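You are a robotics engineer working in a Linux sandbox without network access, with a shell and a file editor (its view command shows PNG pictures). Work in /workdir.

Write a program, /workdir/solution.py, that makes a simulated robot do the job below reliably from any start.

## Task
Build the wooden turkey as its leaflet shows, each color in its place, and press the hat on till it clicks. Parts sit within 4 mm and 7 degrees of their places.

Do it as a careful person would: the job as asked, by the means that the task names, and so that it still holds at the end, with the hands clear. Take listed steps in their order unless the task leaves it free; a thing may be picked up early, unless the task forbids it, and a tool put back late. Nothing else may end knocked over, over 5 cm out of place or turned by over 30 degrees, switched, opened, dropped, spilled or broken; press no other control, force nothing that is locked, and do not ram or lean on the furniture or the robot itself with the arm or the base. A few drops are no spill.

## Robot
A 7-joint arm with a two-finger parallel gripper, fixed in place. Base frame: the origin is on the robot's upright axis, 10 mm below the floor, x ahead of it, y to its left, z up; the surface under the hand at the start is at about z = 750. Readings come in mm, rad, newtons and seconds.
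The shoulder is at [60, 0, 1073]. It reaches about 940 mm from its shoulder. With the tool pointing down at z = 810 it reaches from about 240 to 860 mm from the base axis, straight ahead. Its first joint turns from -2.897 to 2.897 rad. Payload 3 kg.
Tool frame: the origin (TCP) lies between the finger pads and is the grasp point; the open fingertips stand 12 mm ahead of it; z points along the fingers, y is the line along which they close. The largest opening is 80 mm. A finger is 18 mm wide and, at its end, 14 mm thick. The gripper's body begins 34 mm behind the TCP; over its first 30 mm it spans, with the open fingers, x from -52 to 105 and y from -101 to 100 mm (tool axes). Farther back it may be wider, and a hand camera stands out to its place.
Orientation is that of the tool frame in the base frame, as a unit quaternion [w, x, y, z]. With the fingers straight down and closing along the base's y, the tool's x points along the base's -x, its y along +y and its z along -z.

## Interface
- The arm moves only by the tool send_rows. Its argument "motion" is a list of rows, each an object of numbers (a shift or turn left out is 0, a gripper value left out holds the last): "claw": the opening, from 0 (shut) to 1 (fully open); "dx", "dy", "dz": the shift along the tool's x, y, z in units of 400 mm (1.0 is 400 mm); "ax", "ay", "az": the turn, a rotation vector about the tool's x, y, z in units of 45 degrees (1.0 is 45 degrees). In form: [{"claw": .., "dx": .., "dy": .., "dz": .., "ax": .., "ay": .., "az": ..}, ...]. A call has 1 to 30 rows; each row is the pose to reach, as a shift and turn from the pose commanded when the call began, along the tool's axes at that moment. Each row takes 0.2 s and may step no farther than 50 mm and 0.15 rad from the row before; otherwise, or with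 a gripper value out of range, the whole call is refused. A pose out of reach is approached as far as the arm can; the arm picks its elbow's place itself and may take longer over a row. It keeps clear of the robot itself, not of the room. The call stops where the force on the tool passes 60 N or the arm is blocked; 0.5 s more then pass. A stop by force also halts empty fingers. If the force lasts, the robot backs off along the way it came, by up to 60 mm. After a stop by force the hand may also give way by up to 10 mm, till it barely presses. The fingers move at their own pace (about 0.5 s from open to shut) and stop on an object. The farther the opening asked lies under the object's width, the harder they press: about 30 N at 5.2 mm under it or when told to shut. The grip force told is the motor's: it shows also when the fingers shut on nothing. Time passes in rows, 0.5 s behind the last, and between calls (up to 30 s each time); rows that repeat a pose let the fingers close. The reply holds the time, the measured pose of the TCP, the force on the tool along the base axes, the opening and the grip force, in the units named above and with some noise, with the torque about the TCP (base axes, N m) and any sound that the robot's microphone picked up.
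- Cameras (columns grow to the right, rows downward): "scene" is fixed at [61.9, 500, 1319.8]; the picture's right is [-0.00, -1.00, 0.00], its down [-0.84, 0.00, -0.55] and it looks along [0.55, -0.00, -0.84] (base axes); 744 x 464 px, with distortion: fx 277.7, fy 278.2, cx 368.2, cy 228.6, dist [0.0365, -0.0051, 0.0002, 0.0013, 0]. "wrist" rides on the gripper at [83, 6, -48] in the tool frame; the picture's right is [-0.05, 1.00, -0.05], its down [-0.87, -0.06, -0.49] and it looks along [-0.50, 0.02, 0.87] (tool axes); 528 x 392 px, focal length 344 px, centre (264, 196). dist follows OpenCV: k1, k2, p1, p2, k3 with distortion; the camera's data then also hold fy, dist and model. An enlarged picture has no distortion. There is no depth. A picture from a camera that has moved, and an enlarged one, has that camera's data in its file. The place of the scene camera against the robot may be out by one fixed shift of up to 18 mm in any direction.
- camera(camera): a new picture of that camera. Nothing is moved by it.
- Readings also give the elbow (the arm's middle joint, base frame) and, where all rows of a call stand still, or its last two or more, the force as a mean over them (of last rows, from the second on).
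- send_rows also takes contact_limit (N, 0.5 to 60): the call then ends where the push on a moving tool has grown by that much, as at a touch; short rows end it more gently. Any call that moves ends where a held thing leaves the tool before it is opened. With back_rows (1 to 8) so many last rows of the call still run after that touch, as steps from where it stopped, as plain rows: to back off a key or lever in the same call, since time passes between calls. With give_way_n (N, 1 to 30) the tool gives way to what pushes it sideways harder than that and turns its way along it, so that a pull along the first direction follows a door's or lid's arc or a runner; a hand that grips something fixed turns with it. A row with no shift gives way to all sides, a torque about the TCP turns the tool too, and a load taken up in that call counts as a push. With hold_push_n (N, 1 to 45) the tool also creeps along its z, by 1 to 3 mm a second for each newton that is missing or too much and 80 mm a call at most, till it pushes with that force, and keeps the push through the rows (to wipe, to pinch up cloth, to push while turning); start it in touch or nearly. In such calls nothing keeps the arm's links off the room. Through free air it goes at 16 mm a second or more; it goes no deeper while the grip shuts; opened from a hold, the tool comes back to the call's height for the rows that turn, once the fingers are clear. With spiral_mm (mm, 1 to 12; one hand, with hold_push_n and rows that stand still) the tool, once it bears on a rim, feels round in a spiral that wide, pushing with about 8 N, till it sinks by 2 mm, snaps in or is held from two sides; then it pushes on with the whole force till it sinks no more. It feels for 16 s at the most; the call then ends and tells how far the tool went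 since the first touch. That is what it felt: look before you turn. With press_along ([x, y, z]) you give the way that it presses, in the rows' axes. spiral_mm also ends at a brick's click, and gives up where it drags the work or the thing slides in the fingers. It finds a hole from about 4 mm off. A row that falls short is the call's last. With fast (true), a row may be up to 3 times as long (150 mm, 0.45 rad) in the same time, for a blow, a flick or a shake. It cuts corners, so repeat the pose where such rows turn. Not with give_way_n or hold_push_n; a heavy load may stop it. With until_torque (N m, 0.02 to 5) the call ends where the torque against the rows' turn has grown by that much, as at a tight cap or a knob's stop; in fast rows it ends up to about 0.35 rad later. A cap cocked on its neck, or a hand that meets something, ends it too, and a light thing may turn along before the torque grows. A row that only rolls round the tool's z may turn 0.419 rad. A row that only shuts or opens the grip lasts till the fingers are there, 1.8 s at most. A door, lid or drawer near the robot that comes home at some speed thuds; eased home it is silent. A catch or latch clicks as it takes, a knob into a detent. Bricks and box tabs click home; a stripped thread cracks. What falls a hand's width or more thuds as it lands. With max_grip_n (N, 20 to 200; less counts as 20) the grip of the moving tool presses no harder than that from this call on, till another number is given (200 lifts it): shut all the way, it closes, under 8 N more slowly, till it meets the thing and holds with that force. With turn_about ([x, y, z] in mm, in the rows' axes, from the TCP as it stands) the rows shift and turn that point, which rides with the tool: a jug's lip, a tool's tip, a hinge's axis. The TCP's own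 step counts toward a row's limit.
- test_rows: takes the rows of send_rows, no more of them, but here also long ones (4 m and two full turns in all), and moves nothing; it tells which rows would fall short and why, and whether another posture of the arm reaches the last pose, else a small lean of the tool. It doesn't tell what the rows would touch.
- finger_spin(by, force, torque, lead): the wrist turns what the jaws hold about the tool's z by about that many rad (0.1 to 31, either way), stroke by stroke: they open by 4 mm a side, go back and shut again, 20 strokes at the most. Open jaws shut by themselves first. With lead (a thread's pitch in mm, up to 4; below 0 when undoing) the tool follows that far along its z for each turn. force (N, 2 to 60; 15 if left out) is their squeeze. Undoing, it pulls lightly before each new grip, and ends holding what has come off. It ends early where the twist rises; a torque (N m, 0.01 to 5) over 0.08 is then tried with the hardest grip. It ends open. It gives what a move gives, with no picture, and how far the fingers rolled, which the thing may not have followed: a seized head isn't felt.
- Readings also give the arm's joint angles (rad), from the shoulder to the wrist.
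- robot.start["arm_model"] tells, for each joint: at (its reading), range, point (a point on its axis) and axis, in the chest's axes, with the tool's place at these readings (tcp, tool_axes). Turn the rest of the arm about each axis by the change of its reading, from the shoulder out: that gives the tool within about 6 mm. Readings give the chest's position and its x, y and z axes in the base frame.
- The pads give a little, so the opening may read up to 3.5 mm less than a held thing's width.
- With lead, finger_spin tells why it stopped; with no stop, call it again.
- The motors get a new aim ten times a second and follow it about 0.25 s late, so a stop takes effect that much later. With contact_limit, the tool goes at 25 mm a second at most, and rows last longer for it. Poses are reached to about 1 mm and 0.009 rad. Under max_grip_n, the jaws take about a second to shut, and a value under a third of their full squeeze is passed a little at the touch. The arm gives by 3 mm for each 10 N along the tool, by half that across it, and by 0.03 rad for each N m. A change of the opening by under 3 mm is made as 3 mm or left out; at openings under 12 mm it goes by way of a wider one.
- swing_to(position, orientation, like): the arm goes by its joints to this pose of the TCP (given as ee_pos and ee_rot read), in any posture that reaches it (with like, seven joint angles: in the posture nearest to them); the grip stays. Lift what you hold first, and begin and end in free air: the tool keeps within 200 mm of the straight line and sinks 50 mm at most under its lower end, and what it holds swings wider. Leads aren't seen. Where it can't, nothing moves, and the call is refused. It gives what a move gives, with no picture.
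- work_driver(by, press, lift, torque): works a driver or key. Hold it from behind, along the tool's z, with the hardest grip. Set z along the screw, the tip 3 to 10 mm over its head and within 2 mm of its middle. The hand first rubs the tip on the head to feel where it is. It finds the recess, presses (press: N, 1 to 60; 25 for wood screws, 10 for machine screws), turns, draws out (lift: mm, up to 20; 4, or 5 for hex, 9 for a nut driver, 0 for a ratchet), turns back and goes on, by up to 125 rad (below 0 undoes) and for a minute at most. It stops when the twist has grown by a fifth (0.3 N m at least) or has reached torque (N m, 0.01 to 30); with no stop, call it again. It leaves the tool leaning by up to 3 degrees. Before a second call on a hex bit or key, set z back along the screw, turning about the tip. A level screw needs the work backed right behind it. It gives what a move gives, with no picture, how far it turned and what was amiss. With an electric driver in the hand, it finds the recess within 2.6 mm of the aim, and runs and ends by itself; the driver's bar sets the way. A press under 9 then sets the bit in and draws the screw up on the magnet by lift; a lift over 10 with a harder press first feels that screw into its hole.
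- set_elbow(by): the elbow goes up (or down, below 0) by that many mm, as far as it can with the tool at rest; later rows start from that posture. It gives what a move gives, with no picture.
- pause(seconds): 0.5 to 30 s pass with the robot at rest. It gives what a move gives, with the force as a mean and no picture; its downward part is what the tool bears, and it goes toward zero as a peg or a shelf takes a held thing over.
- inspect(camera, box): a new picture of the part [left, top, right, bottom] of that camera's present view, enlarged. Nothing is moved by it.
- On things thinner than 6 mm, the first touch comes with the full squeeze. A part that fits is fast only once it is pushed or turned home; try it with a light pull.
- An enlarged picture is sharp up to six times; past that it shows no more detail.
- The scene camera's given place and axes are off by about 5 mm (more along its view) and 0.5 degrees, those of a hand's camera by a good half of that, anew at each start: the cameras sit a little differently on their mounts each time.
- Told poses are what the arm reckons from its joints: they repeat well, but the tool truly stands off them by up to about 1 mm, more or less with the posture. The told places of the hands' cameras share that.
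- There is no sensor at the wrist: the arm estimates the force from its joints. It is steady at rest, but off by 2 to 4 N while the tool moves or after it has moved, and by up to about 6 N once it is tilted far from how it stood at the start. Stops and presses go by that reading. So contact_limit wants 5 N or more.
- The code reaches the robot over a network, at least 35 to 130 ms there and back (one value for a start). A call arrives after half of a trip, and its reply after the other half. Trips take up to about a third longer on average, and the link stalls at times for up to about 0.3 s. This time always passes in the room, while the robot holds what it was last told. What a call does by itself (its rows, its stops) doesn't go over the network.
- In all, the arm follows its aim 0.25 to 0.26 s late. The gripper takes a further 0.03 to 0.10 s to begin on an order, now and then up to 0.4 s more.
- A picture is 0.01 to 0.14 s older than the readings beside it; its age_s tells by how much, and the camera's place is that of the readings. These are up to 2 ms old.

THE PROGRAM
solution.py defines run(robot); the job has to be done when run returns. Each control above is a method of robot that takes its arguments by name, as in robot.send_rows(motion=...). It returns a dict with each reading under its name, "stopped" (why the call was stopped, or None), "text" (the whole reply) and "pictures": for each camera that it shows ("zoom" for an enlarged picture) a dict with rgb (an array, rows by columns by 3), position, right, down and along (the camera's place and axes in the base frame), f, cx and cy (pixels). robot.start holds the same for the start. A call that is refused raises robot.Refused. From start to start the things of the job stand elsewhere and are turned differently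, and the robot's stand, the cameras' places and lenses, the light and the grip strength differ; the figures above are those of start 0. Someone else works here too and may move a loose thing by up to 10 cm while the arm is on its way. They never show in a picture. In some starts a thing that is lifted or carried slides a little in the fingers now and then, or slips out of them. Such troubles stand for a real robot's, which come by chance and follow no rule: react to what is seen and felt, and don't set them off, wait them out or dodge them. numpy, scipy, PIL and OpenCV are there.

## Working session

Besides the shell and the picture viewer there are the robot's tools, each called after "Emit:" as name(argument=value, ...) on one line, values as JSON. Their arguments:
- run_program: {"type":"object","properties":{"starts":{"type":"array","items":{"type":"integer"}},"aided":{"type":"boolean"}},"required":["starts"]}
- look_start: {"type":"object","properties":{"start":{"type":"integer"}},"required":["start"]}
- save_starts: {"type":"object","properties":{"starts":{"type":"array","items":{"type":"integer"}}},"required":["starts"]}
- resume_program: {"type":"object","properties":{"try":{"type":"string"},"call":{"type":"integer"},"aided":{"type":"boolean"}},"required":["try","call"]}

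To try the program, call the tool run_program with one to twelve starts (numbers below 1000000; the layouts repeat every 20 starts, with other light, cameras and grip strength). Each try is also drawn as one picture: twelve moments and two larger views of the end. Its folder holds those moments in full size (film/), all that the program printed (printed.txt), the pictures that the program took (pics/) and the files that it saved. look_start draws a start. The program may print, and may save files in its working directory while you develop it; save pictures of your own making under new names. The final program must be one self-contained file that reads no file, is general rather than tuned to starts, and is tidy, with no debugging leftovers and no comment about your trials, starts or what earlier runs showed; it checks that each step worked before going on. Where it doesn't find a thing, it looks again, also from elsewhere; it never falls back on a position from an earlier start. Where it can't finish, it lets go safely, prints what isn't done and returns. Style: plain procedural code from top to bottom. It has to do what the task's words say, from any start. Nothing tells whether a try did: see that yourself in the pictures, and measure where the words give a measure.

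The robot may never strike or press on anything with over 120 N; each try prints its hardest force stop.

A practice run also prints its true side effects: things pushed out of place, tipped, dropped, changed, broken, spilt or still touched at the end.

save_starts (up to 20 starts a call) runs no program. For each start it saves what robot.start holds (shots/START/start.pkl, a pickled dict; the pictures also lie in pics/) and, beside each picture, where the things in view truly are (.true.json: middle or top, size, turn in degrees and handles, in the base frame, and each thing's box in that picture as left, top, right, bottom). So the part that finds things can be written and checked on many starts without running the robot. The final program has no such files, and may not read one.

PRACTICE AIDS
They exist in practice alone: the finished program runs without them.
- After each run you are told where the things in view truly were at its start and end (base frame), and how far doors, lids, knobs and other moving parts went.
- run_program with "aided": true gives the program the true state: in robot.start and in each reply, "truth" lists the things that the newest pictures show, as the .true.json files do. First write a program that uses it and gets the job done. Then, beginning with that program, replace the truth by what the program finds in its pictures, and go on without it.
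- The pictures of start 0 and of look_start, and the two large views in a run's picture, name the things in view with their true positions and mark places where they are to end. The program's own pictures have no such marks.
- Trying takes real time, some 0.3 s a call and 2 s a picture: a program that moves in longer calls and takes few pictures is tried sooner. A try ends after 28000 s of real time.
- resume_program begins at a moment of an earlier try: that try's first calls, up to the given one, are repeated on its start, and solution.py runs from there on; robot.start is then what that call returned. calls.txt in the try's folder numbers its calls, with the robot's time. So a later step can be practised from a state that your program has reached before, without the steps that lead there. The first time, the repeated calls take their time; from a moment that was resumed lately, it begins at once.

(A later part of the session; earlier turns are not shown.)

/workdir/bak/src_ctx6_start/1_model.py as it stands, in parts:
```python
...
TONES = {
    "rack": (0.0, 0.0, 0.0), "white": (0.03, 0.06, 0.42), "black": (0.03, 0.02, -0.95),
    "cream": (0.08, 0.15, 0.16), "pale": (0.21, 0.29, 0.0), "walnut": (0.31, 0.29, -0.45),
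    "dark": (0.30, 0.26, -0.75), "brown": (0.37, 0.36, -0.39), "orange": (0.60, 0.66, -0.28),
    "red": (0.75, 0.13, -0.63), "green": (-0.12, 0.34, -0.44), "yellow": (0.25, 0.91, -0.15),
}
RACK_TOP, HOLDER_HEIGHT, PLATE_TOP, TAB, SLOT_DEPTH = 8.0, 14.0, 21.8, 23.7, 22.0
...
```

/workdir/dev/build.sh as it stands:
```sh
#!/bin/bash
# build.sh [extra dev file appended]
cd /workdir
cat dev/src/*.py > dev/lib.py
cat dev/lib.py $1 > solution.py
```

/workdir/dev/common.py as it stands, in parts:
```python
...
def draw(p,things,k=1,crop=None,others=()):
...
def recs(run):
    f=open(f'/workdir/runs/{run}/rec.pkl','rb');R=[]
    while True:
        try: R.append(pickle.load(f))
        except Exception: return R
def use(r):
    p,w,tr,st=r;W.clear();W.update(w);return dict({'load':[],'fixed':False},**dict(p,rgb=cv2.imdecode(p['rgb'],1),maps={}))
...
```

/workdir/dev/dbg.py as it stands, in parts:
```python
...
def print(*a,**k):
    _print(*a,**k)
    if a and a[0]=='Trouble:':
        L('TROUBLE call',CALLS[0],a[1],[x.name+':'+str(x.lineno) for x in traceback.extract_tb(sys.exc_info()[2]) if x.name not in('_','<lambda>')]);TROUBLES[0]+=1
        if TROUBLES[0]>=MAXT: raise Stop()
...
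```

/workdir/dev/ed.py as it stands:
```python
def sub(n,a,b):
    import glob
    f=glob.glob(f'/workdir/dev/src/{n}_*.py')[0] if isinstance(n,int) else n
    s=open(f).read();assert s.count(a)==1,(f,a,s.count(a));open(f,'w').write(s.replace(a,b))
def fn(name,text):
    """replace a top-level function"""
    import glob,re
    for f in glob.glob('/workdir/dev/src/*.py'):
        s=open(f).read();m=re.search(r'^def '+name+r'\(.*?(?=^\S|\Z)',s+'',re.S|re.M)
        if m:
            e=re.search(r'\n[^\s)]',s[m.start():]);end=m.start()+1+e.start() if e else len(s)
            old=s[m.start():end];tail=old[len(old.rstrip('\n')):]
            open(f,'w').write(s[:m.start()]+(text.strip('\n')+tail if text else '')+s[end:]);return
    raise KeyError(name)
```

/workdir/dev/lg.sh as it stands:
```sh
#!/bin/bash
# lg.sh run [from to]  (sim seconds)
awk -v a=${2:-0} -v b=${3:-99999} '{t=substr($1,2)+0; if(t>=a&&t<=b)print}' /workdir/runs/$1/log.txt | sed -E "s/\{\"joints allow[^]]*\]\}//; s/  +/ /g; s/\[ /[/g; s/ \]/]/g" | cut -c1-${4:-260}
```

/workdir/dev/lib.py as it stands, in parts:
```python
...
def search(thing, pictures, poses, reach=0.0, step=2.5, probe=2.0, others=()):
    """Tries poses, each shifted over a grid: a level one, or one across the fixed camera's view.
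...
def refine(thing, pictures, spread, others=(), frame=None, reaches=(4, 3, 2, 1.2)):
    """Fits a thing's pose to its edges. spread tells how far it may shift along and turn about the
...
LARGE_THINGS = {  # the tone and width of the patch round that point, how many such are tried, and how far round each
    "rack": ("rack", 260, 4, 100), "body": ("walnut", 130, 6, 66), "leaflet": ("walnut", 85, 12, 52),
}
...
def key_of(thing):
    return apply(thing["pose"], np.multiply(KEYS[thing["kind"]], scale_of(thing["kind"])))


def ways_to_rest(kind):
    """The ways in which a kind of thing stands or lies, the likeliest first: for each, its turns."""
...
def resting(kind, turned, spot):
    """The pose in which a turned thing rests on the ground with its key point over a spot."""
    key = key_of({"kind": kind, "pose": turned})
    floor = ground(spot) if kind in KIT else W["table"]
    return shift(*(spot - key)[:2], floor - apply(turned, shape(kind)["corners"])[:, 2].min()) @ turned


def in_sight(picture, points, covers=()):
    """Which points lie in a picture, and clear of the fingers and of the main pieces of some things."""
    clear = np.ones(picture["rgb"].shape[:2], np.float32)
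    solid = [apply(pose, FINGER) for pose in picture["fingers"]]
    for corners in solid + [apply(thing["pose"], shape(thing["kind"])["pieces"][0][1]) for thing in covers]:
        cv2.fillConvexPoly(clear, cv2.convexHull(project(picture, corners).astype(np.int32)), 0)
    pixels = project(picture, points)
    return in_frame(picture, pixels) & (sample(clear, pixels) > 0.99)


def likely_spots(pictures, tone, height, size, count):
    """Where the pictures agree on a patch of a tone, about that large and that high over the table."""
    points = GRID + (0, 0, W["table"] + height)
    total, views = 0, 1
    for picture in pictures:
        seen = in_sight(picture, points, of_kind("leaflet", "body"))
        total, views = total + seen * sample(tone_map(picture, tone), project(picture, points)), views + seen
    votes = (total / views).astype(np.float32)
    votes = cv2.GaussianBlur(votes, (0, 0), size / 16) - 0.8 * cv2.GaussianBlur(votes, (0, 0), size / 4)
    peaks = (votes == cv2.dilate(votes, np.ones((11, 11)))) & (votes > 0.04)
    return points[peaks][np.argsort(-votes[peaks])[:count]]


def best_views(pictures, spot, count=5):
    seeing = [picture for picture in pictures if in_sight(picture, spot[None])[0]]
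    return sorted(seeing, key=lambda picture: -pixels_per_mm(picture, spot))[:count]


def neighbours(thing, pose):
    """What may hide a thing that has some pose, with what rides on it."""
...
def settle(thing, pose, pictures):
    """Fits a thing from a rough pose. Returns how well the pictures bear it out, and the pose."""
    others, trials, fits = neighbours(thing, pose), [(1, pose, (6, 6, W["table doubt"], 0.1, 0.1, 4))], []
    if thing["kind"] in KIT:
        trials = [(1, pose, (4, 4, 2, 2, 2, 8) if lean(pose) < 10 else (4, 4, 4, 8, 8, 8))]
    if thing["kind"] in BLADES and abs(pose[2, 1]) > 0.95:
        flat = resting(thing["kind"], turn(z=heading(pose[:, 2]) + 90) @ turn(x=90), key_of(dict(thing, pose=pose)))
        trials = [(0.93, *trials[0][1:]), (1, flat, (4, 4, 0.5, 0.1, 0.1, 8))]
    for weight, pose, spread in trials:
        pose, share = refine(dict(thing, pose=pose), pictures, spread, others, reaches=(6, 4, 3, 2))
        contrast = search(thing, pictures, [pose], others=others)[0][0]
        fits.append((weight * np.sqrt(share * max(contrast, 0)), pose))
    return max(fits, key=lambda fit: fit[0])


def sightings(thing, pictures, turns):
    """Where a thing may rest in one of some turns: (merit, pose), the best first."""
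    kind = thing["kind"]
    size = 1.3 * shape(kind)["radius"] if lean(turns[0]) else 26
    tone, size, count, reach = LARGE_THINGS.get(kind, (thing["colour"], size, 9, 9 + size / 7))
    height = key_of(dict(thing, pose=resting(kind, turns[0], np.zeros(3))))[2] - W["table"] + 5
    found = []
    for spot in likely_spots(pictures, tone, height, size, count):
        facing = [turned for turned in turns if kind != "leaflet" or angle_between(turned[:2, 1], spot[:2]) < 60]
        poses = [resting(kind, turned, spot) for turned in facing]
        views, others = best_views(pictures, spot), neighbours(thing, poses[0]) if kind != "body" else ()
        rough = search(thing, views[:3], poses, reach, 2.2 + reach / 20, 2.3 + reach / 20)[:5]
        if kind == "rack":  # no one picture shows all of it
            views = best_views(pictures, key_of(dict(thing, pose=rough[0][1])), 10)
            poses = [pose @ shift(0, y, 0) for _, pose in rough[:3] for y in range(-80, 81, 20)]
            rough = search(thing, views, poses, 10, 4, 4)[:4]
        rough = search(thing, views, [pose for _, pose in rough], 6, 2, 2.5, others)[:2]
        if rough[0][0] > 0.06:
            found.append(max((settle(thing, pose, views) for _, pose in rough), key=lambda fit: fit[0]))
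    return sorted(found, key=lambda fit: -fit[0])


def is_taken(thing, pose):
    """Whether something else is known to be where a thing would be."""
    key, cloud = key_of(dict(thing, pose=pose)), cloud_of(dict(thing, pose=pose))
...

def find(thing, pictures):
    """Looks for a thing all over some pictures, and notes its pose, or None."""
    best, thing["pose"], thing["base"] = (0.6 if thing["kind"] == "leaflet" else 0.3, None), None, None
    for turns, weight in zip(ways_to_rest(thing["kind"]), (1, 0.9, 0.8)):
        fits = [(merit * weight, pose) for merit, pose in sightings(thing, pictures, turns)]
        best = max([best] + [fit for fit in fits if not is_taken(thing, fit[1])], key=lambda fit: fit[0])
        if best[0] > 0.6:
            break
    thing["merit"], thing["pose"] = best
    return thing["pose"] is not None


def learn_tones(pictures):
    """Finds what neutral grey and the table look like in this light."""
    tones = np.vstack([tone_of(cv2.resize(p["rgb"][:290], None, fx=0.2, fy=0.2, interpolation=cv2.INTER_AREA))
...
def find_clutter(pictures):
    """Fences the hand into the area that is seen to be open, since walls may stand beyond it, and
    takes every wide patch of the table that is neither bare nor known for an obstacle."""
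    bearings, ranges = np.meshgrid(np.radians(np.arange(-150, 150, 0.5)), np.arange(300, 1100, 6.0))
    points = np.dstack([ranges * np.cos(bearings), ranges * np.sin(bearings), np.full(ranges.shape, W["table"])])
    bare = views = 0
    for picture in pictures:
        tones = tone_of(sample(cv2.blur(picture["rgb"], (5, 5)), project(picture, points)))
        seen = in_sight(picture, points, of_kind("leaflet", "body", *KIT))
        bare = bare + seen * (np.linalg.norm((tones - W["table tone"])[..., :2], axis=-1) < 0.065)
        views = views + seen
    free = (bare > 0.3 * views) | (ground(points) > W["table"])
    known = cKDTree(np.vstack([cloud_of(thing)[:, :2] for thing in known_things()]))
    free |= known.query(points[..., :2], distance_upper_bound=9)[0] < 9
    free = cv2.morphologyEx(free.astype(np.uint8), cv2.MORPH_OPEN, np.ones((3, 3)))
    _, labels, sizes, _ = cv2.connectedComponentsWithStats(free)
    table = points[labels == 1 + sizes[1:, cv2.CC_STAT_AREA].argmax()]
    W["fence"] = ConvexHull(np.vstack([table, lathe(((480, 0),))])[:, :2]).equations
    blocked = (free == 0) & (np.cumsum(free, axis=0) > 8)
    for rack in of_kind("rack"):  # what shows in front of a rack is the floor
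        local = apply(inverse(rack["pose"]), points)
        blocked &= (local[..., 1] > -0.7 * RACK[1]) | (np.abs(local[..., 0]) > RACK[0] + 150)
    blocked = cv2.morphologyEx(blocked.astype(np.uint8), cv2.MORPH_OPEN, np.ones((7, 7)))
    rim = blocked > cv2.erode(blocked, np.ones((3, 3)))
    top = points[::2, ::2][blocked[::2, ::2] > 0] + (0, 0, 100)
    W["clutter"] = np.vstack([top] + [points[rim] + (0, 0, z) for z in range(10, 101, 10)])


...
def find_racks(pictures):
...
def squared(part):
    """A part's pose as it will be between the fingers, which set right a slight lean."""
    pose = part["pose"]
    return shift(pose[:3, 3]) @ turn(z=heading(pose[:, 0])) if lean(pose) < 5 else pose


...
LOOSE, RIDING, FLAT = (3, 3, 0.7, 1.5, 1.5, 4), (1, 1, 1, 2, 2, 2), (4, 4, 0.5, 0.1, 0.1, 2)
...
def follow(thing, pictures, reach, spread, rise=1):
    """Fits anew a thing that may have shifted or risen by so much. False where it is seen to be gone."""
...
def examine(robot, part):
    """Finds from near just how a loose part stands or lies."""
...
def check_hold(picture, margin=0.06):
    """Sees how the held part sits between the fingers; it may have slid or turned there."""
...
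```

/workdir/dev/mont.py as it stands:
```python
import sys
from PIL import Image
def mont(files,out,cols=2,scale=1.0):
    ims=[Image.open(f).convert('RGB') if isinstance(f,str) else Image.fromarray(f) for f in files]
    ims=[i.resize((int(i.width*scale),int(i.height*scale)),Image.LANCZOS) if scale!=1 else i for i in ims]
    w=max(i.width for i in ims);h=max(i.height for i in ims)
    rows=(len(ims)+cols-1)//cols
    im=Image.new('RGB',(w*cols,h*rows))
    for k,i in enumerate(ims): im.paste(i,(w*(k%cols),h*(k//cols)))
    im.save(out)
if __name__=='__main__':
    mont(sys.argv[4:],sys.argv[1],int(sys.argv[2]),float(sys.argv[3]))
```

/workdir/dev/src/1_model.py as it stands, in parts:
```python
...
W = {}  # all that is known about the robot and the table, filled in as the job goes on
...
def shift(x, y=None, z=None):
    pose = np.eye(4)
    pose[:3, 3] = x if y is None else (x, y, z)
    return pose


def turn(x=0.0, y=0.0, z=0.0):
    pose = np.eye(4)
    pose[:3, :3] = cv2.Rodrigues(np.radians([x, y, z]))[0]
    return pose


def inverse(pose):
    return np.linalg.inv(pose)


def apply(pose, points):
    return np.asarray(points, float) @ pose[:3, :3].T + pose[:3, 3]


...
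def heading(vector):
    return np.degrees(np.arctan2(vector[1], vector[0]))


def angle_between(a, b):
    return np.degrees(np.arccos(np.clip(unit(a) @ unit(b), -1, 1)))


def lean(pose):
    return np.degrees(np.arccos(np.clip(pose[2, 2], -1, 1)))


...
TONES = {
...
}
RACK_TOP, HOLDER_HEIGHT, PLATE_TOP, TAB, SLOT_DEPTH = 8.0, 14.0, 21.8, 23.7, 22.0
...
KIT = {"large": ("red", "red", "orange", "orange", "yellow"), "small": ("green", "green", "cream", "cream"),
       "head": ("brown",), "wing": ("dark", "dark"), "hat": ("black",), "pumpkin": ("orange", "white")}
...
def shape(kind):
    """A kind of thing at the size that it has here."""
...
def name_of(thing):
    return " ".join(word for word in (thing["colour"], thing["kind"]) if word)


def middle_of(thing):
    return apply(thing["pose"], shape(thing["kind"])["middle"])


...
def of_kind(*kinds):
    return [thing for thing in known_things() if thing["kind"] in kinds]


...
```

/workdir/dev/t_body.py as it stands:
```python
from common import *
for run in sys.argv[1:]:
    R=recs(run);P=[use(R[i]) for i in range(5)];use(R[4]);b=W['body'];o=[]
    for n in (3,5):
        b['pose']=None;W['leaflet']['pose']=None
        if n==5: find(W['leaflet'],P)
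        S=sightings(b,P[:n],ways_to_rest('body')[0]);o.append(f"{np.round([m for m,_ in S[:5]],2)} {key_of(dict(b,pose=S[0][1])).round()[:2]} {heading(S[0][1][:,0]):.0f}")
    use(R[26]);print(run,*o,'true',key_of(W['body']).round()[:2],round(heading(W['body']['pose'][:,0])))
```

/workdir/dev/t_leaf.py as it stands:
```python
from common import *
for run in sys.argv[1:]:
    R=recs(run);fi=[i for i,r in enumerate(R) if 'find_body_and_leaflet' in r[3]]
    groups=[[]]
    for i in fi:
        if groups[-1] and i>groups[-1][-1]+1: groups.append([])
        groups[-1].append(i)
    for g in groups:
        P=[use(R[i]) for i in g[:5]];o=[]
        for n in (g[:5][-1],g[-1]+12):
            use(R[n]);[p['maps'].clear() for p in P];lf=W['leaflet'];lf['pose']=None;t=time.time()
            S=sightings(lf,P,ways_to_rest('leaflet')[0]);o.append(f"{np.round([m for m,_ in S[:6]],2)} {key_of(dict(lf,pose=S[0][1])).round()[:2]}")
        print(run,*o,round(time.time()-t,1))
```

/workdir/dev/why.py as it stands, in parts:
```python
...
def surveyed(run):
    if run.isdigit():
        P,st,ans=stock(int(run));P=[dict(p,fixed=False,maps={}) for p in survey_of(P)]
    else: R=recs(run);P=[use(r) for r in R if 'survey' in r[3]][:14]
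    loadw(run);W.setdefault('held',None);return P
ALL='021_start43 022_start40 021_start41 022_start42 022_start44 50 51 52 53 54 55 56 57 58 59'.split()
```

```bash
cd /workdir/dev; cat > /tmp/e.py <<'E'
from ed import *
sub(1,'''    "rack": (0.0, 0.0, 0.0), "white": (0.03, 0.06, 0.42), "black": (0.03, 0.02, -0.95),
    "cream": (0.08, 0.15, 0.16), "pale": (0.21, 0.29, 0.0), "walnut": (0.31, 0.29, -0.45),
    "dark": (0.30, 0.26, -0.75), "brown": (0.37, 0.36, -0.39), "orange": (0.60, 0.66, -0.28),
    "red": (0.75, 0.13, -0.63), "green": (-0.12, 0.34, -0.44), "yellow": (0.25, 0.91, -0.15),
''','''    "rack": (0.0, 0.0, 0.0), "white": (0.03, 0.06, 0.44), "black": (0.02, 0.01, -0.9),
    "cream": (0.08, 0.16, 0.14), "pale": (0.21, 0.29, 0.0), "walnut": (0.30, 0.25, -0.43),
    "dark": (0.30, 0.23, -0.72), "brown": (0.36, 0.36, -0.38), "orange": (0.60, 0.58, -0.26),
    "red": (0.75, 0.10, -0.6), "green": (-0.11, 0.34, -0.44), "yellow": (0.27, 0.91, -0.13),
''')
sub(4,'"body": ("walnut", 100, 6, 48)','"body": ("walnut", 130, 6, 66)')
E
PYTHONPATH=$PYTHONPATH:. python /tmp/e.py; ./build.sh dev/dbg.py; cd ..; cat > dev/t_find.py <<'E'
from why import *
import json
RUNS=ALL+['024_start63','024_start72','024_start79']
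for run in (RUNS[int(sys.argv[1])::2] if sys.argv[1] in '01' else sys.argv[1:]):
    P=surveyed(run);n=int(run.split('start')[-1]);old={id(p):p['pose'] for p in W['parts']}
    for p in W['parts']: p['pose']=None
    for t in W['things']: t.setdefault('seat',None)
    find_racks(P);o=[]
    for p in W['parts']:
        find(p,P);same=[old[id(q)] for q in W['parts'] if name_of(q)==name_of(p) and old[id(q)] is not None]
        d=min([np.linalg.norm(middle_of(p)-middle_of(dict(p,pose=s))) for s in same],default=999) if p['pose'] is not None else -1
        o.append(f"{p['merit']:.2f}"[1:]+('' if 0<=d<4 else f'!{d:.0f}'))
    print(n,*o,flush=True)
E
export OMP_NUM_THREADS=1 OPENBLAS_NUM_THREADS=1; python dev/t_find.py 0 > /tmp/a & python dev/t_find.py 1; wait; cat /tmp/a; cd dev;  python t_body.py 024_start62 024_start79 021_start40 021_start41 015_start53 015_start54 > /tmp/a & python t_body.py 021_start42 021_start43 021_start44 024_start72 024_start63  015_start56 015_start57; wait; cat /tmp/a
```

```text
40 .72 .60 .69 .65 .79 .74 .71 .59 .49 .86 .77 .76 .45 .77 .77
42 .77 .70 .67 .66 .73 .80 .78 .57 .55 .62 .73 .71 .57 .60 .74
50 .74 .65 .77 .78 .74 .79 .60 .68 .57 .72 .71 .70 .36 .72 .69
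52 .72 .72 .73 .69 .71 .77 .77 .62 .50 .69 .81 .70 .65 .69 .79
54 .80 .74 .79 .79 .78 .72 .70 .61 .54 .80 .70 .63 .63 .70 .72
56 .78 .68 .77 .72 .79 .78 .73 .70 .63 .75 .75 .75 .66 .73 .76
58 .64 .64 .78 .75 .80 .79 .76 .73 .65 .73 .80 .72 .70 .75 .72
63 .72 .63 .71 .62 .69 .81 .77 .77 .75 .83 .81 .73 .69 .73 .62
79 .74 .70 .75 .70 .77 .76 .73 .67 .61 .88 .77 .71 .63 .39!999 .72
43 .74 .73 .81 .78 .78 .72 .66 .66 .63 .79 .68 .60!662 .57 .70 .62
41 .81 .72 .80 .80 .78 .73 .71 .66 .58 .79 .78 .64 .56 .77 .77
44 .80 .72 .83 .78 .84 .75 .72 .70 .68 .68 .84 .83 .65 .60 .74
51 .73 .59 .69 .64 .76 .77 .76 .69 .67 .84 .72 .65 .71 .62 .79
53 .75 .65 .65 .59 .65 .74 .69 .61 .50 .78 .73 .73 .55 .71 .78
55 .81 .76 .77 .77 .72 .74 .72 .74 .70 .78 .74 .73 .64 .80 .80
57 .72 .63 .64 .63 .73 .76 .71 .76 .65 .79 .73 .71 .67 .70 .78
59 .84 .84 .81 .76 .81 .77 .76 .76 .69 .91 .88 .79 .63 .30!-1 .81
72 .75 .64 .77 .77 .76 .77 .73 .64 .50 .67 .76 .66 .57 .69 .78
021_start42 [0.74 0.23 0.16 0.14 0.07] [671.  92.] -165 [0.23 0.14 0.14 0.12 0.09] [655.  92.] -167 true [655.  91.] -165
021_start43 [0.58 0.18 0.15 0.06] [534. 196.] 100 [0.59 0.15 0.15 0.1  0.09] [536. 196.] 100 true [536. 198.] 100
021_start44 [0.79 0.21 0.19 0.12 0.11] [438. 487.] -120 [0.79 0.16 0.11 0.09 0.08] [438. 487.] -120 true [440. 489.] -120
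024_start72 [0.76 0.23 0.19 0.17 0.16] [545. 419.] -155 [0.69 0.15 0.13 0.11 0.11] [543. 417.] -156 true [542. 414.] -155
024_start63 [0.73 0.26 0.18 0.17 0.07] [531. 194.] 100 [0.63 0.15 0.15 0.14 0.07] [536. 196.] 99 true [537. 199.] 100
015_start56 [0.75 0.22 0.2  0.19 0.15] [498. 260.] -12 [0.77 0.15 0.13 0.13 0.12] [498. 261.] -12 true [501. 259.] -12
015_start57 [0.76 0.24 0.12 0.08 0.08] [390. 280.] 77 [0.67 0.16 0.12 0.08] [391. 283.] 77 true [390. 283.] 77
024_start62 [0.61 0.23 0.17 0.13 0.12] [663.  90.] -165 [0.58 0.13 0.12 0.11 0.1 ] [660.  89.] -165 true [656.  91.] -164
024_start79 [0.25 0.19 0.17 0.13 0.11] [456. 394.] -74 [0.49 0.11 0.11 0.1  0.09] [479. 414.] 114 true [475. 413.] 114
021_start40 [0.61 0.22 0.2  0.17 0.07] [408. 411.] 126 [0.55 0.16 0.12 0.07 0.07] [408. 410.] 125 true [407. 411.] 125
021_start41 [0.75 0.17 0.12 0.1  0.08] [564. 115.] -159 [0.6  0.19 0.1  0.08 0.08] [571. 119.] -158 true [565. 112.] -159
015_start53 [0.7  0.15 0.13 0.13] [486. 264.] -114 [0.64 0.12 0.11 0.09 0.07] [484. 262.] -114 true [483. 261.] -114
015_start54 [0.79 0.21 0.21 0.19 0.16] [399. 230.] 162 [0.77 0.16 0.12 0.11 0.1 ] [401. 230.] 161 true [407. 232.] 162
```

```bash
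cd /workdir; cat > dev/x1.py <<'E'
from why import *
ims=[]
for run,nm in (('59','orange pumpkin'),('024_start79','orange pumpkin'),('50','black hat'),('022_start40','black hat')):
    P=surveyed(run);t=[p for p in W['parts'] if name_of(p)==nm][0]
    if t['pose'] is None: find(t,P)
    k=key_of(t);V=best_views(P,k);oth=neighbours(t,t['pose']);m,pose=settle(t,t['pose'],V)
    print(run,k,round(m,2),[round(search(t,[v],[pose],others=oth)[0][0],2) for v in V],refine(dict(t,pose=pose),V,(.01,)*6,oth,reaches=(2,))[1])
    t['pose']=None;print([(round(m,2),middle_of(dict(t,pose=p)).round()) for m,p in sightings(t,P,ways_to_rest(t['kind'])[0])][:4])
    ims+=[draw(v,[dict(t,pose=pose)],4,240,oth) for v in V]+[np.zeros((240,240,3),np.uint8)]*(5-len(V))
mont(ims,'view/s.png',5,1)
E
OMP_NUM_THREADS=1 python dev/x1.py
```

```text
59 [639.88  18.58 768.41] 0.66 [np.float64(0.4), np.float64(0.4), np.float64(0.41), np.float64(0.36), np.float64(0.38)] 0.95633405
[(np.float64(0.23), array([899.,  51., 767.])), (np.float64(0.17), array([919., -38., 766.])), (np.float64(0.17), array([992., -36., 765.])), (np.float64(0.16), array([948., -45., 765.]))]
024_start79 [639.13  19.23 768.72] 0.48 [np.float64(0.28), np.float64(0.25), np.float64(0.2), np.float64(0.16), np.float64(0.01)] 0.9212091
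[(np.float64(0.19), array([617.,  82., 774.])), (np.float64(0.19), array([954., -39., 765.])), (np.float64(0.16), array([890.,  14., 763.])), (np.float64(0.13), array([1000.,  120.,  765.]))]
50 [743.83 106.78 761.23] 0.37 [np.float64(0.19), np.float64(0.3), np.float64(0.26), np.float64(0.07), np.float64(0.07)] 0.65608
[(np.float64(0.35), array([744., 107., 762.])), (np.float64(0.26), array([343., 660., 764.])), (np.float64(0.2), array([246., 604., 766.])), (np.float64(0.16), array([725., 382., 768.]))]
022_start40 [621.46 100.35 768.59] 0.45 [np.float64(0.14), np.float64(0.18), np.float64(0.22), np.float64(0.26), np.float64(0.2)] 0.90545213
[(np.float64(0.45), array([621., 100., 769.])), (np.float64(0.19), array([346., 636., 769.])), (np.float64(0.17), array([183., 661., 771.])), (np.float64(0.1), array([646., 177., 765.]))]
```

View /workdir/view/s.png

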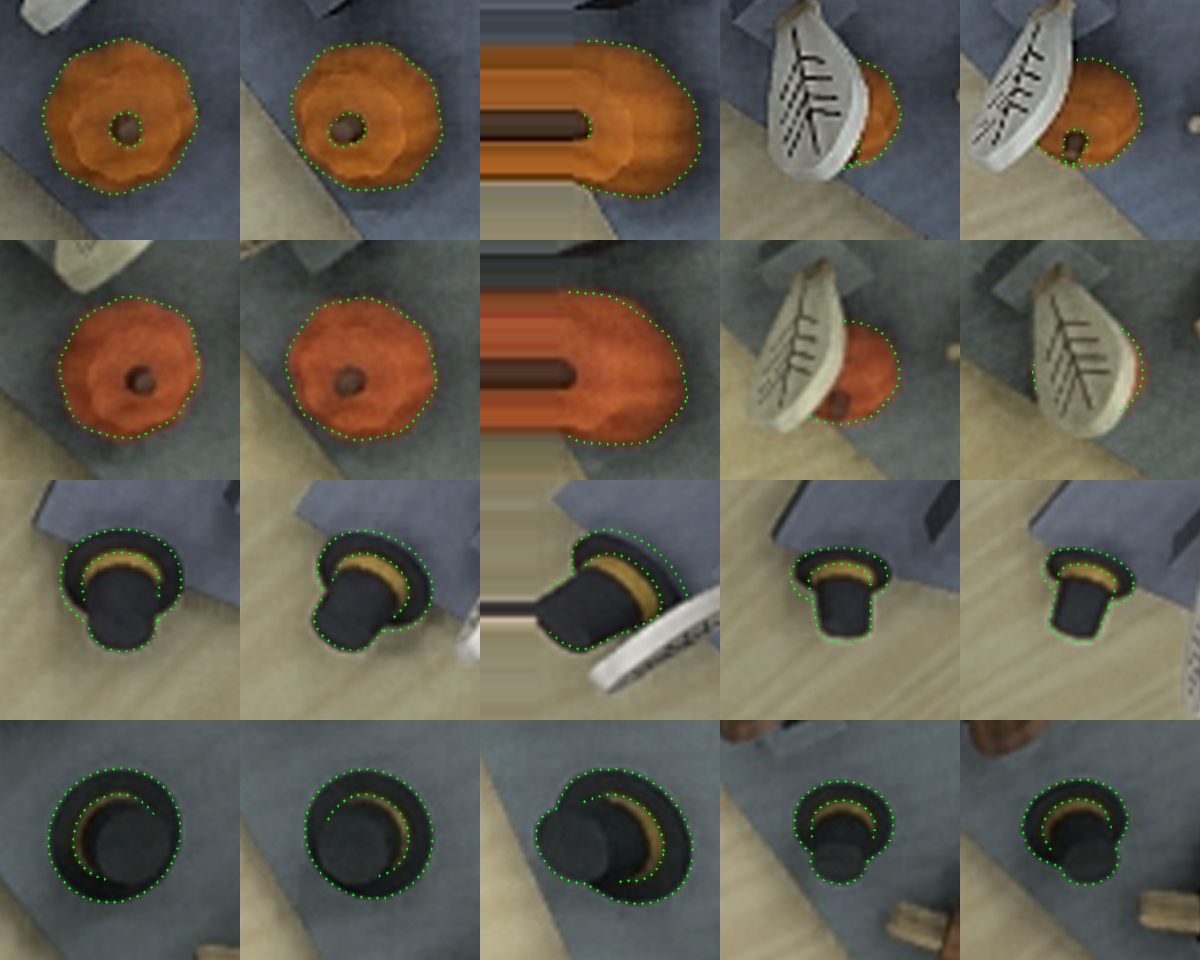

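```bash
cd /workdir/dev; cat > /tmp/e.py <<'E'
from ed import *
sub(4,'''        seen = in_sight(picture, points, of_kind("leaflet", "body"))
''','''        seen = in_sight(picture, points, of_kind("leaflet", "body", *KIT))
''')
sub(4,'''    for corners in solid + [apply(thing["pose"], shape(thing["kind"])["pieces"][0][1]) for thing in covers]:
''','''    solid += [apply(thing["pose"], shape(thing["kind"])["pieces"][0][1]) for thing in (*covers, *picture["load"])]
    for corners in solid:
''')
sub(4,'''        trials = [(1, pose, (4, 4, 2, 2, 2, 8) if lean(pose) < 10 else (4, 4, 4, 8, 8, 8))]
''','''        trials = [(1, pose, (4, 4, 2, 2, 2, 8) if lean(pose) < 10 else (4, 4, 4, 8, 8, 8))]
    if thing["kind"] in ("hat", "pumpkin"):  # it may be propped on the edge of a rack
        trials.append((0.93, pose, (5, 5, 5, 15, 15, 15)))
''')
fn('sightings','''
def sightings(thing, pictures, turns):
    """Yields (merit, pose) for the spots where a thing may rest in one of some turns."""
    kind = thing["kind"]
    size = 1.3 * shape(kind)["radius"] if lean(turns[0]) else 26
    tone, size, count, reach = LARGE_THINGS.get(kind, (thing["colour"], size, 16, 9 + size / 7))
    height = key_of(dict(thing, pose=resting(kind, turns[0], np.zeros(3))))[2] - W["table"] + 5
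    for spot in likely_spots(pictures, tone, height, size, count):
        facing = [turned for turned in turns if kind != "leaflet" or angle_between(turned[:2, 1], spot[:2]) < 60]
        poses = [resting(kind, turned, spot) for turned in facing]
        views, others = best_views(pictures, spot), neighbours(thing, poses[0]) if kind != "body" else ()
        rough = search(thing, views[:3], poses, reach, 2.2 + reach / 20, 2.3 + reach / 20)[:5]
        if kind == "rack":  # no one picture shows all of it
            views = best_views(pictures, key_of(dict(thing, pose=rough[0][1])), 10)
            poses = [pose @ shift(0, y, 0) for _, pose in rough[:3] for y in range(-80, 81, 20)]
            rough = search(thing, views, poses, 10, 4, 4)[:4]
        if kind == "body":  # its drum looks much the same from behind
            poses = [shift(0, 0, z * W["table doubt"]) @ resting(kind, turn(z=a) @ pose, key_of(dict(thing, pose=pose)))
                     for _, pose in rough[:3] for a in (-4, 0, 4, 176, 180, 184) for z in (-2, 0, 2)]
            rough = search(thing, views, poses, 24, 3, 2.5)[:5]
        rough = search(thing, views, [pose for _, pose in rough], 6, 2, 2.5, others)[:2]
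        if rough[0][0] > 0.06:
            yield max((settle(thing, pose, views) for _, pose in rough), key=lambda fit: fit[0])
''')
fn('find','''
def find(thing, pictures):
    """Looks for a thing all over some pictures, and notes its pose, or None."""
    best, thing["pose"], thing["base"] = (0.6 if thing["kind"] == "leaflet" else 0.3, None), None, None
    fits = ((merit * weight, pose) for turns, weight in zip(ways_to_rest(thing["kind"]), (1, 0.9, 0.8))
            for merit, pose in sightings(thing, pictures, turns))
    for merit, pose in fits:
        if merit > best[0] and not is_taken(thing, pose):
            best = merit, pose
        if best[0] > 0.66:
            break
    thing["merit"], thing["pose"] = best
    return thing["pose"] is not None
''')
E
PYTHONPATH=$PYTHONPATH:. python /tmp/e.py; ./build.sh dev/dbg.py; sed -i "s/S=sightings(\(.*\)\[0\]);o.app/S=sorted(sightings(\1[0]),key=lambda f:-f[0]);o.app/" t_body.py t_leaf.py; cd ..
export OMP_NUM_THREADS=1 OPENBLAS_NUM_THREADS=1; python dev/t_find.py 0 > /tmp/a & python dev/t_find.py 1; wait; cat /tmp/a; cd dev;  python t_body.py 024_start62 024_start79 021_start40 021_start41 015_start53 015_start54 > /tmp/a & python t_body.py 021_start42 021_start43 021_start44 024_start72 024_start63  015_start56 015_start57; wait; cat /tmp/a
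```

```text
40 .72 .60 .69 .65 .79 .74 .71 .59 .49 .86 .77 .76 .45 .77 .77
42 .77 .70 .67 .66 .73 .80 .78 .57 .55 .62 .71 .73 .57 .60 .74
50 .74 .65 .77 .78 .74 .79 .60 .68 .57 .73 .71 .70 .37 .72 .69
52 .72 .72 .73 .69 .71 .77 .77 .62 .50 .69 .81 .70 .65 .69 .79
54 .74 .80 .79 .79 .78 .70 .72 .61 .54 .80 .70 .63 .63 .70 .72
56 .68 .78 .72 .77 .79 .78 .73 .70 .63 .75 .75 .75 .66 .73 .76
58 .64 .64 .78 .75 .80 .79 .76 .73 .65 .73 .80 .72 .70 .75 .72
63 .72 .63 .71 .62 .69 .81 .77 .75 .77 .83 .81 .73 .69 .73 .62
79 .74 .70 .69 .77 .77 .76 .73 .67 .61 .88 .77 .71 .63 .48!999 .72
43 .73 .74 .81 .78 .78 .72 .66 .66 .63 .79 .68 .60!662 .57 .70 .62
41 .72 .81 .80 .80 .78 .71 .73 .66 .58 .79 .78 .64 .56 .77 .77
44 .80 .72 .78 .84 .84 .72 .75 .70 .68 .68 .84 .83 .65 .60 .74
51 .73 .59 .69 .64 .76 .77 .76 .69 .67 .84 .72 .65 .71 .62 .79
53 .75 .65 .65 .59 .65 .74 .69 .61 .50 .78 .73 .73 .55 .71 .78
55 .76 .81 .77 .77 .72 .72 .74 .70 .74 .78 .74 .73 .64 .80 .80
57 .72 .63 .64 .63 .73 .76 .71 .76 .65 .79 .73 .71 .67 .70 .78
59 .84 .84 .81 .76 .81 .77 .76 .76 .69 .91 .79 .88 .63 .65 .81
72 .75 .64 .76 .78 .76 .77 .73 .64 .50 .67 .76 .66 .57 .69 .78
021_start42 [0.74 0.27 0.16 0.09 0.08] [671.  92.] -165 [0.54 0.15 0.13 0.09 0.09] [667.  92.] -164 true [655.  91.] -165
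021_start43 [0.58 0.17 0.15 0.08 0.06] [534. 196.] 100 [0.59 0.17 0.15 0.12 0.11] [536. 196.] 100 true [536. 198.] 100
021_start44 [0.79 0.21 0.21 0.12 0.11] [438. 487.] -120 [0.79 0.17 0.1  0.09 0.09] [438. 487.] -120 true [440. 489.] -120
024_start72 [0.76 0.2  0.18 0.16 0.15] [545. 419.] -155 [0.69 0.15 0.14 0.12 0.09] [543. 417.] -156 true [542. 414.] -155
024_start63 [0.73 0.26 0.19 0.17 0.08] [531. 194.] 100 [0.63 0.16 0.15 0.14 0.08] [536. 196.] 99 true [537. 199.] 100
015_start56 [0.75 0.24 0.21 0.2  0.15] [498. 260.] -12 [0.77 0.16 0.15 0.14 0.14] [498. 261.] -12 true [501. 259.] -12
015_start57 [0.76 0.24 0.13 0.11 0.08] [390. 280.] 77 [0.67 0.18 0.12 0.11 0.08] [391. 283.] 77 true [390. 283.] 77
024_start62 [0.62 0.23 0.19 0.14 0.13] [663.  90.] -165 [0.59 0.13 0.12 0.12 0.11] [661.  88.] -166 true [656.  91.] -164
024_start79 [0.5  0.21 0.18 0.13 0.11] [474. 408.] 115 [0.49 0.15 0.15 0.11 0.1 ] [479. 414.] 114 true [475. 413.] 114
021_start40 [0.61 0.2  0.2  0.17 0.08] [408. 411.] 126 [0.54 0.16 0.11 0.09 0.08] [408. 410.] 125 true [407. 411.] 125
021_start41 [0.75 0.16 0.14 0.11 0.1 ] [564. 115.] -159 [0.6  0.19 0.12 0.1  0.09] [571. 119.] -158 true [565. 112.] -159
015_start53 [0.7  0.17 0.15 0.13 0.06] [486. 264.] -114 [0.64 0.13 0.12 0.11 0.08] [484. 263.] -114 true [483. 261.] -114
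015_start54 [0.8  0.23 0.23 0.2  0.16] [399. 230.] 162 [0.77 0.16 0.12 0.11 0.11] [400. 230.] 161 true [407. 232.] 162
```

```bash
cd /workdir; for r in 024_start72 024_start63 024_start79 021_start41; do echo $r; dev/lg.sh $r 0 99999 400 | grep -E "PUT|PUSH |set_in| mv \[.*stopped|MEASURE|FETCH" | sed -E 's/ee_pos.*(gripper_width)/\1/; s/stopped in row ([0-9]+): the force.*/STOP/' | awk '/FETCH.*head/{f=1} f' | cut -c1-190 | head -42; done
```

```text
024_start72
[1065|112] FETCH call 662 brown head cost 2.1 w 21.7 tilt 7 to body
[1087|112] PUT call 675 brown head cost 2.1 to body
[1110|113] set_in True [0.2 -0.3 0.3] true-est [0.4 -0.2 0.3] tilt 0 0.2
[1153|116] FETCH call 713 black hat cost 0.0 w 23.2 tilt 0 to head
[1170|117] PUT call 726 black hat cost 0.0 to head
[1187|117] PUSH 44 gripper_width: 21.2 | grasp_force: 66.8 | heard: snap
[1196|117] set_in True [-0.3 0.5 -1.3] true-est [-0.2 -0.6 -0.4] tilt 0 0.3
[1238|126] FETCH call 764 white pumpkin cost 2.8 w 5.7 tilt 16 to peg
[1263|126] PUT call 777 white pumpkin cost 2.8 to peg
[1282|127] set_in True [0.6 -0.1 1.4] true-est [-1.3 0.9 1.2] tilt 1 0.5
[1305|134] FETCH call 802 orange pumpkin cost 3.2 w 6.2 tilt 16 to peg
[1329|134] PUT call 815 orange pumpkin cost 3.2 to peg
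[1350|135] mv [0.3 0.4 12.] F [0.6 -0.8 0.9] STOP
[1350|135] PUSH 12 gripper_width: 4.8 | grasp_force: 67.3 | the tool went since the first touch: [-2.6, 1.4, -9.9] | stopped in row 15: it sank and bears again, or is held from two sides; th
[1354|135] set_in True [1.7 1.2 1.2] true-est [-1.2 0.1 1.] tilt 1 1.2
024_start63
[821|88] FETCH call 568 brown head cost 4.2 w 22.1 tilt 21 to holder
[840|89] PUT call 583 brown head cost 4.2 to holder
[858|89] set_in True [0.2 -0.2 -0.6] true-est [-0.5 0.7 0.8] tilt 1 0.3
[873|92] FETCH call 605 brown head cost 0.5 w 35.6 tilt 10 to body
[893|93] PUT call 618 brown head cost 0.5 to body
[915|94] set_in True [0.1 -0.4 -0.4] true-est [-1.4 0.1 0.7] tilt 0 0.3
[950|97] FETCH call 654 black hat cost 0.2 w 24.6 tilt 0 to head
[971|97] PUT call 669 black hat cost 0.2 to head
[991|98] PUSH 44 gripper_width: 22.4 | grasp_force: 60.8 | heard: snap
[999|98] set_in True [-0.2 -1.3 -1.2] true-est [-0.7 1.2 0.6] tilt 2 1.6
[1033|106] FETCH call 708 orange pumpkin cost 2.6 w 5.8 tilt 16 to peg
[1055|106] PUT call 721 orange pumpkin cost 2.6 to peg
[1073|106] set_in True [0.1 0.2 1.5] true-est [-1.3 0.1 2.3] tilt 2 0.9
[1091|108] FETCH call 742 white pumpkin cost 1.4 w 38.7 tilt 36 to peg
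[1111|108] PUT call 755 white pumpkin cost 1.4 to peg
[1133|109] mv [-0.3 -0.2 11.9] F [0.6 0.3 -1.5] STOP
[1133|109] PUSH 12 gripper_width: 37.8 | grasp_force: 61.1 | the tool went since the first touch: [0.1, 0.0, -0.9]
[1151|109] set_in True [-0.4 -0.1 -0.3] true-est [-0.9 -0.1 0.8] tilt 6 0.2
024_start79
[1010|121] FETCH call 705 brown head cost 5.2 w 37.5 tilt 20 to holder
[1038|124] MEASURE 199 [0.86, 0.84, 0.83] [-0.9 0.1 0.1 2. 1.3 1.9] true-est [-0.6 -0. 0.4] tilt 40 39.8 UNSURE
[1038|127] PUT call 728 brown head cost 3.9 to holder
[1060|129] MEASURE 204 [0.83, 0.8, 0.8] [-0.6 0.1 0.9 0.4 -0.2 0.4] true-est [0.6 0.3 -0.2] tilt 43 42.7 
[1060|132] PUT call 743 brown head cost 3.9 to holder
[1080|132] set_in True [0. -0.3 -1.2] true-est [-0.3 0.5 -0.1] tilt 0 0.2
[1095|136] FETCH call 765 brown head cost 0.5 w 35.6 tilt 10 to body
[1114|136] PUT call 778 brown head cost 0.5 to body
[1132|137] set_in True [0.6 -0.8 -0.1] true-est [-0.3 0.4 0.5] tilt 0 0.2
[1171|140] FETCH call 815 black hat cost 0.0 w 24.3 tilt 0 to head
[1188|140] PUT call 828 black hat cost 0.0 to head
[1206|140] PUSH 44 gripper_width: 22.3 | grasp_force: 22.1 | heard: snap
[1214|140] set_in True [0.2 0.5 -1.9] true-est [-1. 0. 1.2] tilt 0 0.3
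[1250|148] FETCH call 867 white pumpkin cost 2.6 w 5.9 tilt 16 to peg
[1273|149] PUT call 880 white pumpkin cost 2.6 to peg
[1288|149] mv [0.5 0.5 13.] F [0.6 -1.4 1.4] STOP
[1288|149] PUSH 12 gripper_width: 5.8 | grasp_force: 22.2 | the tool went since the first touch: [0.3, -3.8, -1.7]
[1306|149] set_in False [-1.9 -3.4 10.5] true-est [-1.1 0.2 1.] tilt 1 0.7
[1322|150] MEASURE 243 [0.92, 0.92, 0.93] [-0.4 0.1 -0.8 0.1 -3.5 0.] true-est [-1.4 0.6 0.9] tilt 56 53.0 UNSURE
[1322|150] PUT call 903 white pumpkin cost 0.1 to peg
[1338|152] MEASURE 248 [0.92, 0.89, 0.9] [-2.7 0.1 1.3 -0.2 3.5 -0.1] true-est [-0.2 0.4 -0.2] tilt 56 56.4 
[1338|152] PUT call 916 white pumpkin cost 0.1 to peg
[1356|152] set_in True [0.6 -0. 1.3] true-est [-0.9 0.4 1.] tilt 2 0.1
[1462|167] FETCH call 1004 orange pumpkin cost 2.9 w 5.9 tilt 16 to peg
[1485|167] PUT call 1017 orange pumpkin cost 2.9 to peg
[1504|168] mv [0.1 0.4 13.] F [-2.1 -0.5 1.7] STOP
[1504|168] PUSH 12 gripper_width: 6.1 | grasp_force: 22.0 | the tool went since the first touch: [1.4, 4.5, -1.5]
[1522|168] set_in False [5.2 -0. 10.4] true-est [-0.1 0.5 1.9] tilt 1 0.4
[1540|169] MEASURE 284 [0.9, 0.94, 0.9] [-1.2 -0. -0.4 0.7 -10.2 -0.] true-est [-0.3 -0.1 -0.6] tilt 44 46.8 
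[1540|169] PUT call 1043 orange pumpkin cost 1.3 to peg
[1559|170] mv [0.3 0.4 12.5] F [-0.6 -0.8 2.2] STOP
[1559|170] PUSH 12 gripper_width: 6.4 | grasp_force: 21.8 | the tool went since the first touch: [4.2, 0.1, -12.1] | stopped in row 15: it sank and bears again, or is held from two sides; th
[1571|170] set_in True [2.4 -4.1 -0.8] true-est [0.1 1.3 0.3] tilt 4 0.2
021_start41
[782|63] FETCH call 561 brown head cost 3.7 w 21.8 tilt 21 to holder
[802|64] PUT call 576 brown head cost 3.7 to holder
[838|67] FETCH call 599 brown head cost 0.6 w 35.4 tilt 10 to body
[857|67] PUT call 612 brown head cost 0.6 to body
[907|71] FETCH call 647 black hat cost 0.0 w 24.5 tilt 0 to head
[923|71] PUT call 660 black hat cost 0.0 to head
[940|72] PUSH 44 gripper_width: 22.4 | grasp_force: 44.0 | heard: snap
[987|78] FETCH call 698 orange pumpkin cost 3.2 w 6.2 tilt 15 to peg
[1008|78] PUT call 711 orange pumpkin cost 3.2 to peg
[1048|83] FETCH call 736 white pumpkin cost 3.1 w 6.1 tilt 15 to peg
[1068|83] PUT call 749 white pumpkin cost 3.1 to peg
[1089|84] mv [0.1 -0. 12.9] F [-0.1 1. 0.9] STOP
[1089|84] PUSH 12 gripper_width: 5.4 | grasp_force: 43.8 | the tool went since the first touch: [-0.3, 0.8, -9.8] | stopped in row 15: it sank and bears again, or is held from two sides; the
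```

```bash
cd /workdir; cat > dev/x1.py <<'E'
from common import *
for run in ('024_start79','024_start72','024_start63','021_start41'):
    R=recs(run)
    for l in open(f'/workdir/runs/{run}/log.txt'):
        if 'EXAMINE' in l and 'pumpkin' in l:
            w=l.split();col=w[2];n=int(w[4])
            P=[use(R[i]) for i in range(n-2,n+6)];use(R[n]);W['shapes']={};t=[t for t in W['parts'] if name_of(t)==col+' pumpkin'][0]
            lib.close_pictures=lambda *a,**k:P[:3]
            examine(None,t);o=[]
            def err(i,T):
                tr=min(R[i][2],key=lambda x:np.linalg.norm(x['centre']-middle_of(t)));return ((tr['centre']-middle_of(t))@T[:3,:3]).round(1)
            T=P[4]['tool'];o.append(err(n,T))
            for i in (3,4): follow(t,[P[i]],4,LOOSE);o.append(err(n-2+i,T))
            new=squared(t);use(R[n+2]);t0=[x for x in W['parts'] if name_of(x)==col+' pumpkin'][0]
            use(R[n+3]);t=W['held'];W['in hand']=inverse(T@shift(0,0,32))@new if 0 else W['in hand']@turn(z=heading((inverse(squared(t0))@new)[:,0]))
            for i in (5,6,7):
                W['tool']=P[i]['tool'];t['pose']=W['tool']@W['in hand']
                if i==5:o.append(err(n-2+i,W['tool']))
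                check_hold(P[i],-.03 if i==5 else .06);o.append(err(n-2+i,W['tool']))
            print(run[-2:],col[0],*o)
E
OMP_NUM_THREADS=1 python dev/x1.py | sed 's/  */ /g; s/\[ /[/g; s/ \]/]/g'
```

```text
79 w [-0. -0.5 0.9] [-0.5 0.2 1.3] [-0.4 0.2 1.] [-0.1 0. 0.9] [0.7 0.6 0.8] [-0.1 0.4 0.4] [-0.2 0.2 0.2]
79 o [0.3 -0.3 0.7] [-0.1 -0.1 1.] [0.1 0.1 0.7] [-0.1 -0.2 0.3] [0.6 0.5 0.4] [-0.6 0.2 1.2] [0.7 0.3 1.2]
72 w [0.3 0.4 0.1] [0.1 0.8 0.] [0.4 0.7 -0.4] [-1.4 0.8 1.4] [-0.9 1. 1.1] [-0.2 1.1 1.2] [-0.7 0.8 1.2]
72 o [-0.2 -0.1 -0.2] [-0.1 0.2 -0.2] [-0. 0.2 -0.5] [-0.5 0.8 0.9] [0.2 1. 0.6] [-0.6 0.1 1.2] [-0.7 0.1 0.8]
63 o [0.5 0.9 0.1] [0.5 0.7 0.6] [0.7 0.9 0.7] [-1. 1. 1.5] [0.2 0.7 1.2] [-1.6 -0.1 1.8] [-0.7 -0.1 2.2]
63 w [0.7 -0.9 0.1] [0.9 -1.3 0.6] [0.4 -1.6 1.1] [-0.4 -1.7 0.9] [-0.4 -1.7 0.9] [-0.9 -0.1 1.] [-0.9 -0.1 0.8]Traceback (most recent call last):
  File "/workdir/dev/x1.py", line 12, in <module>
    T=P[4]['tool'];o.append(err(n,T))
      ~~~~^^^^^^^^
KeyError: 'tool'
```

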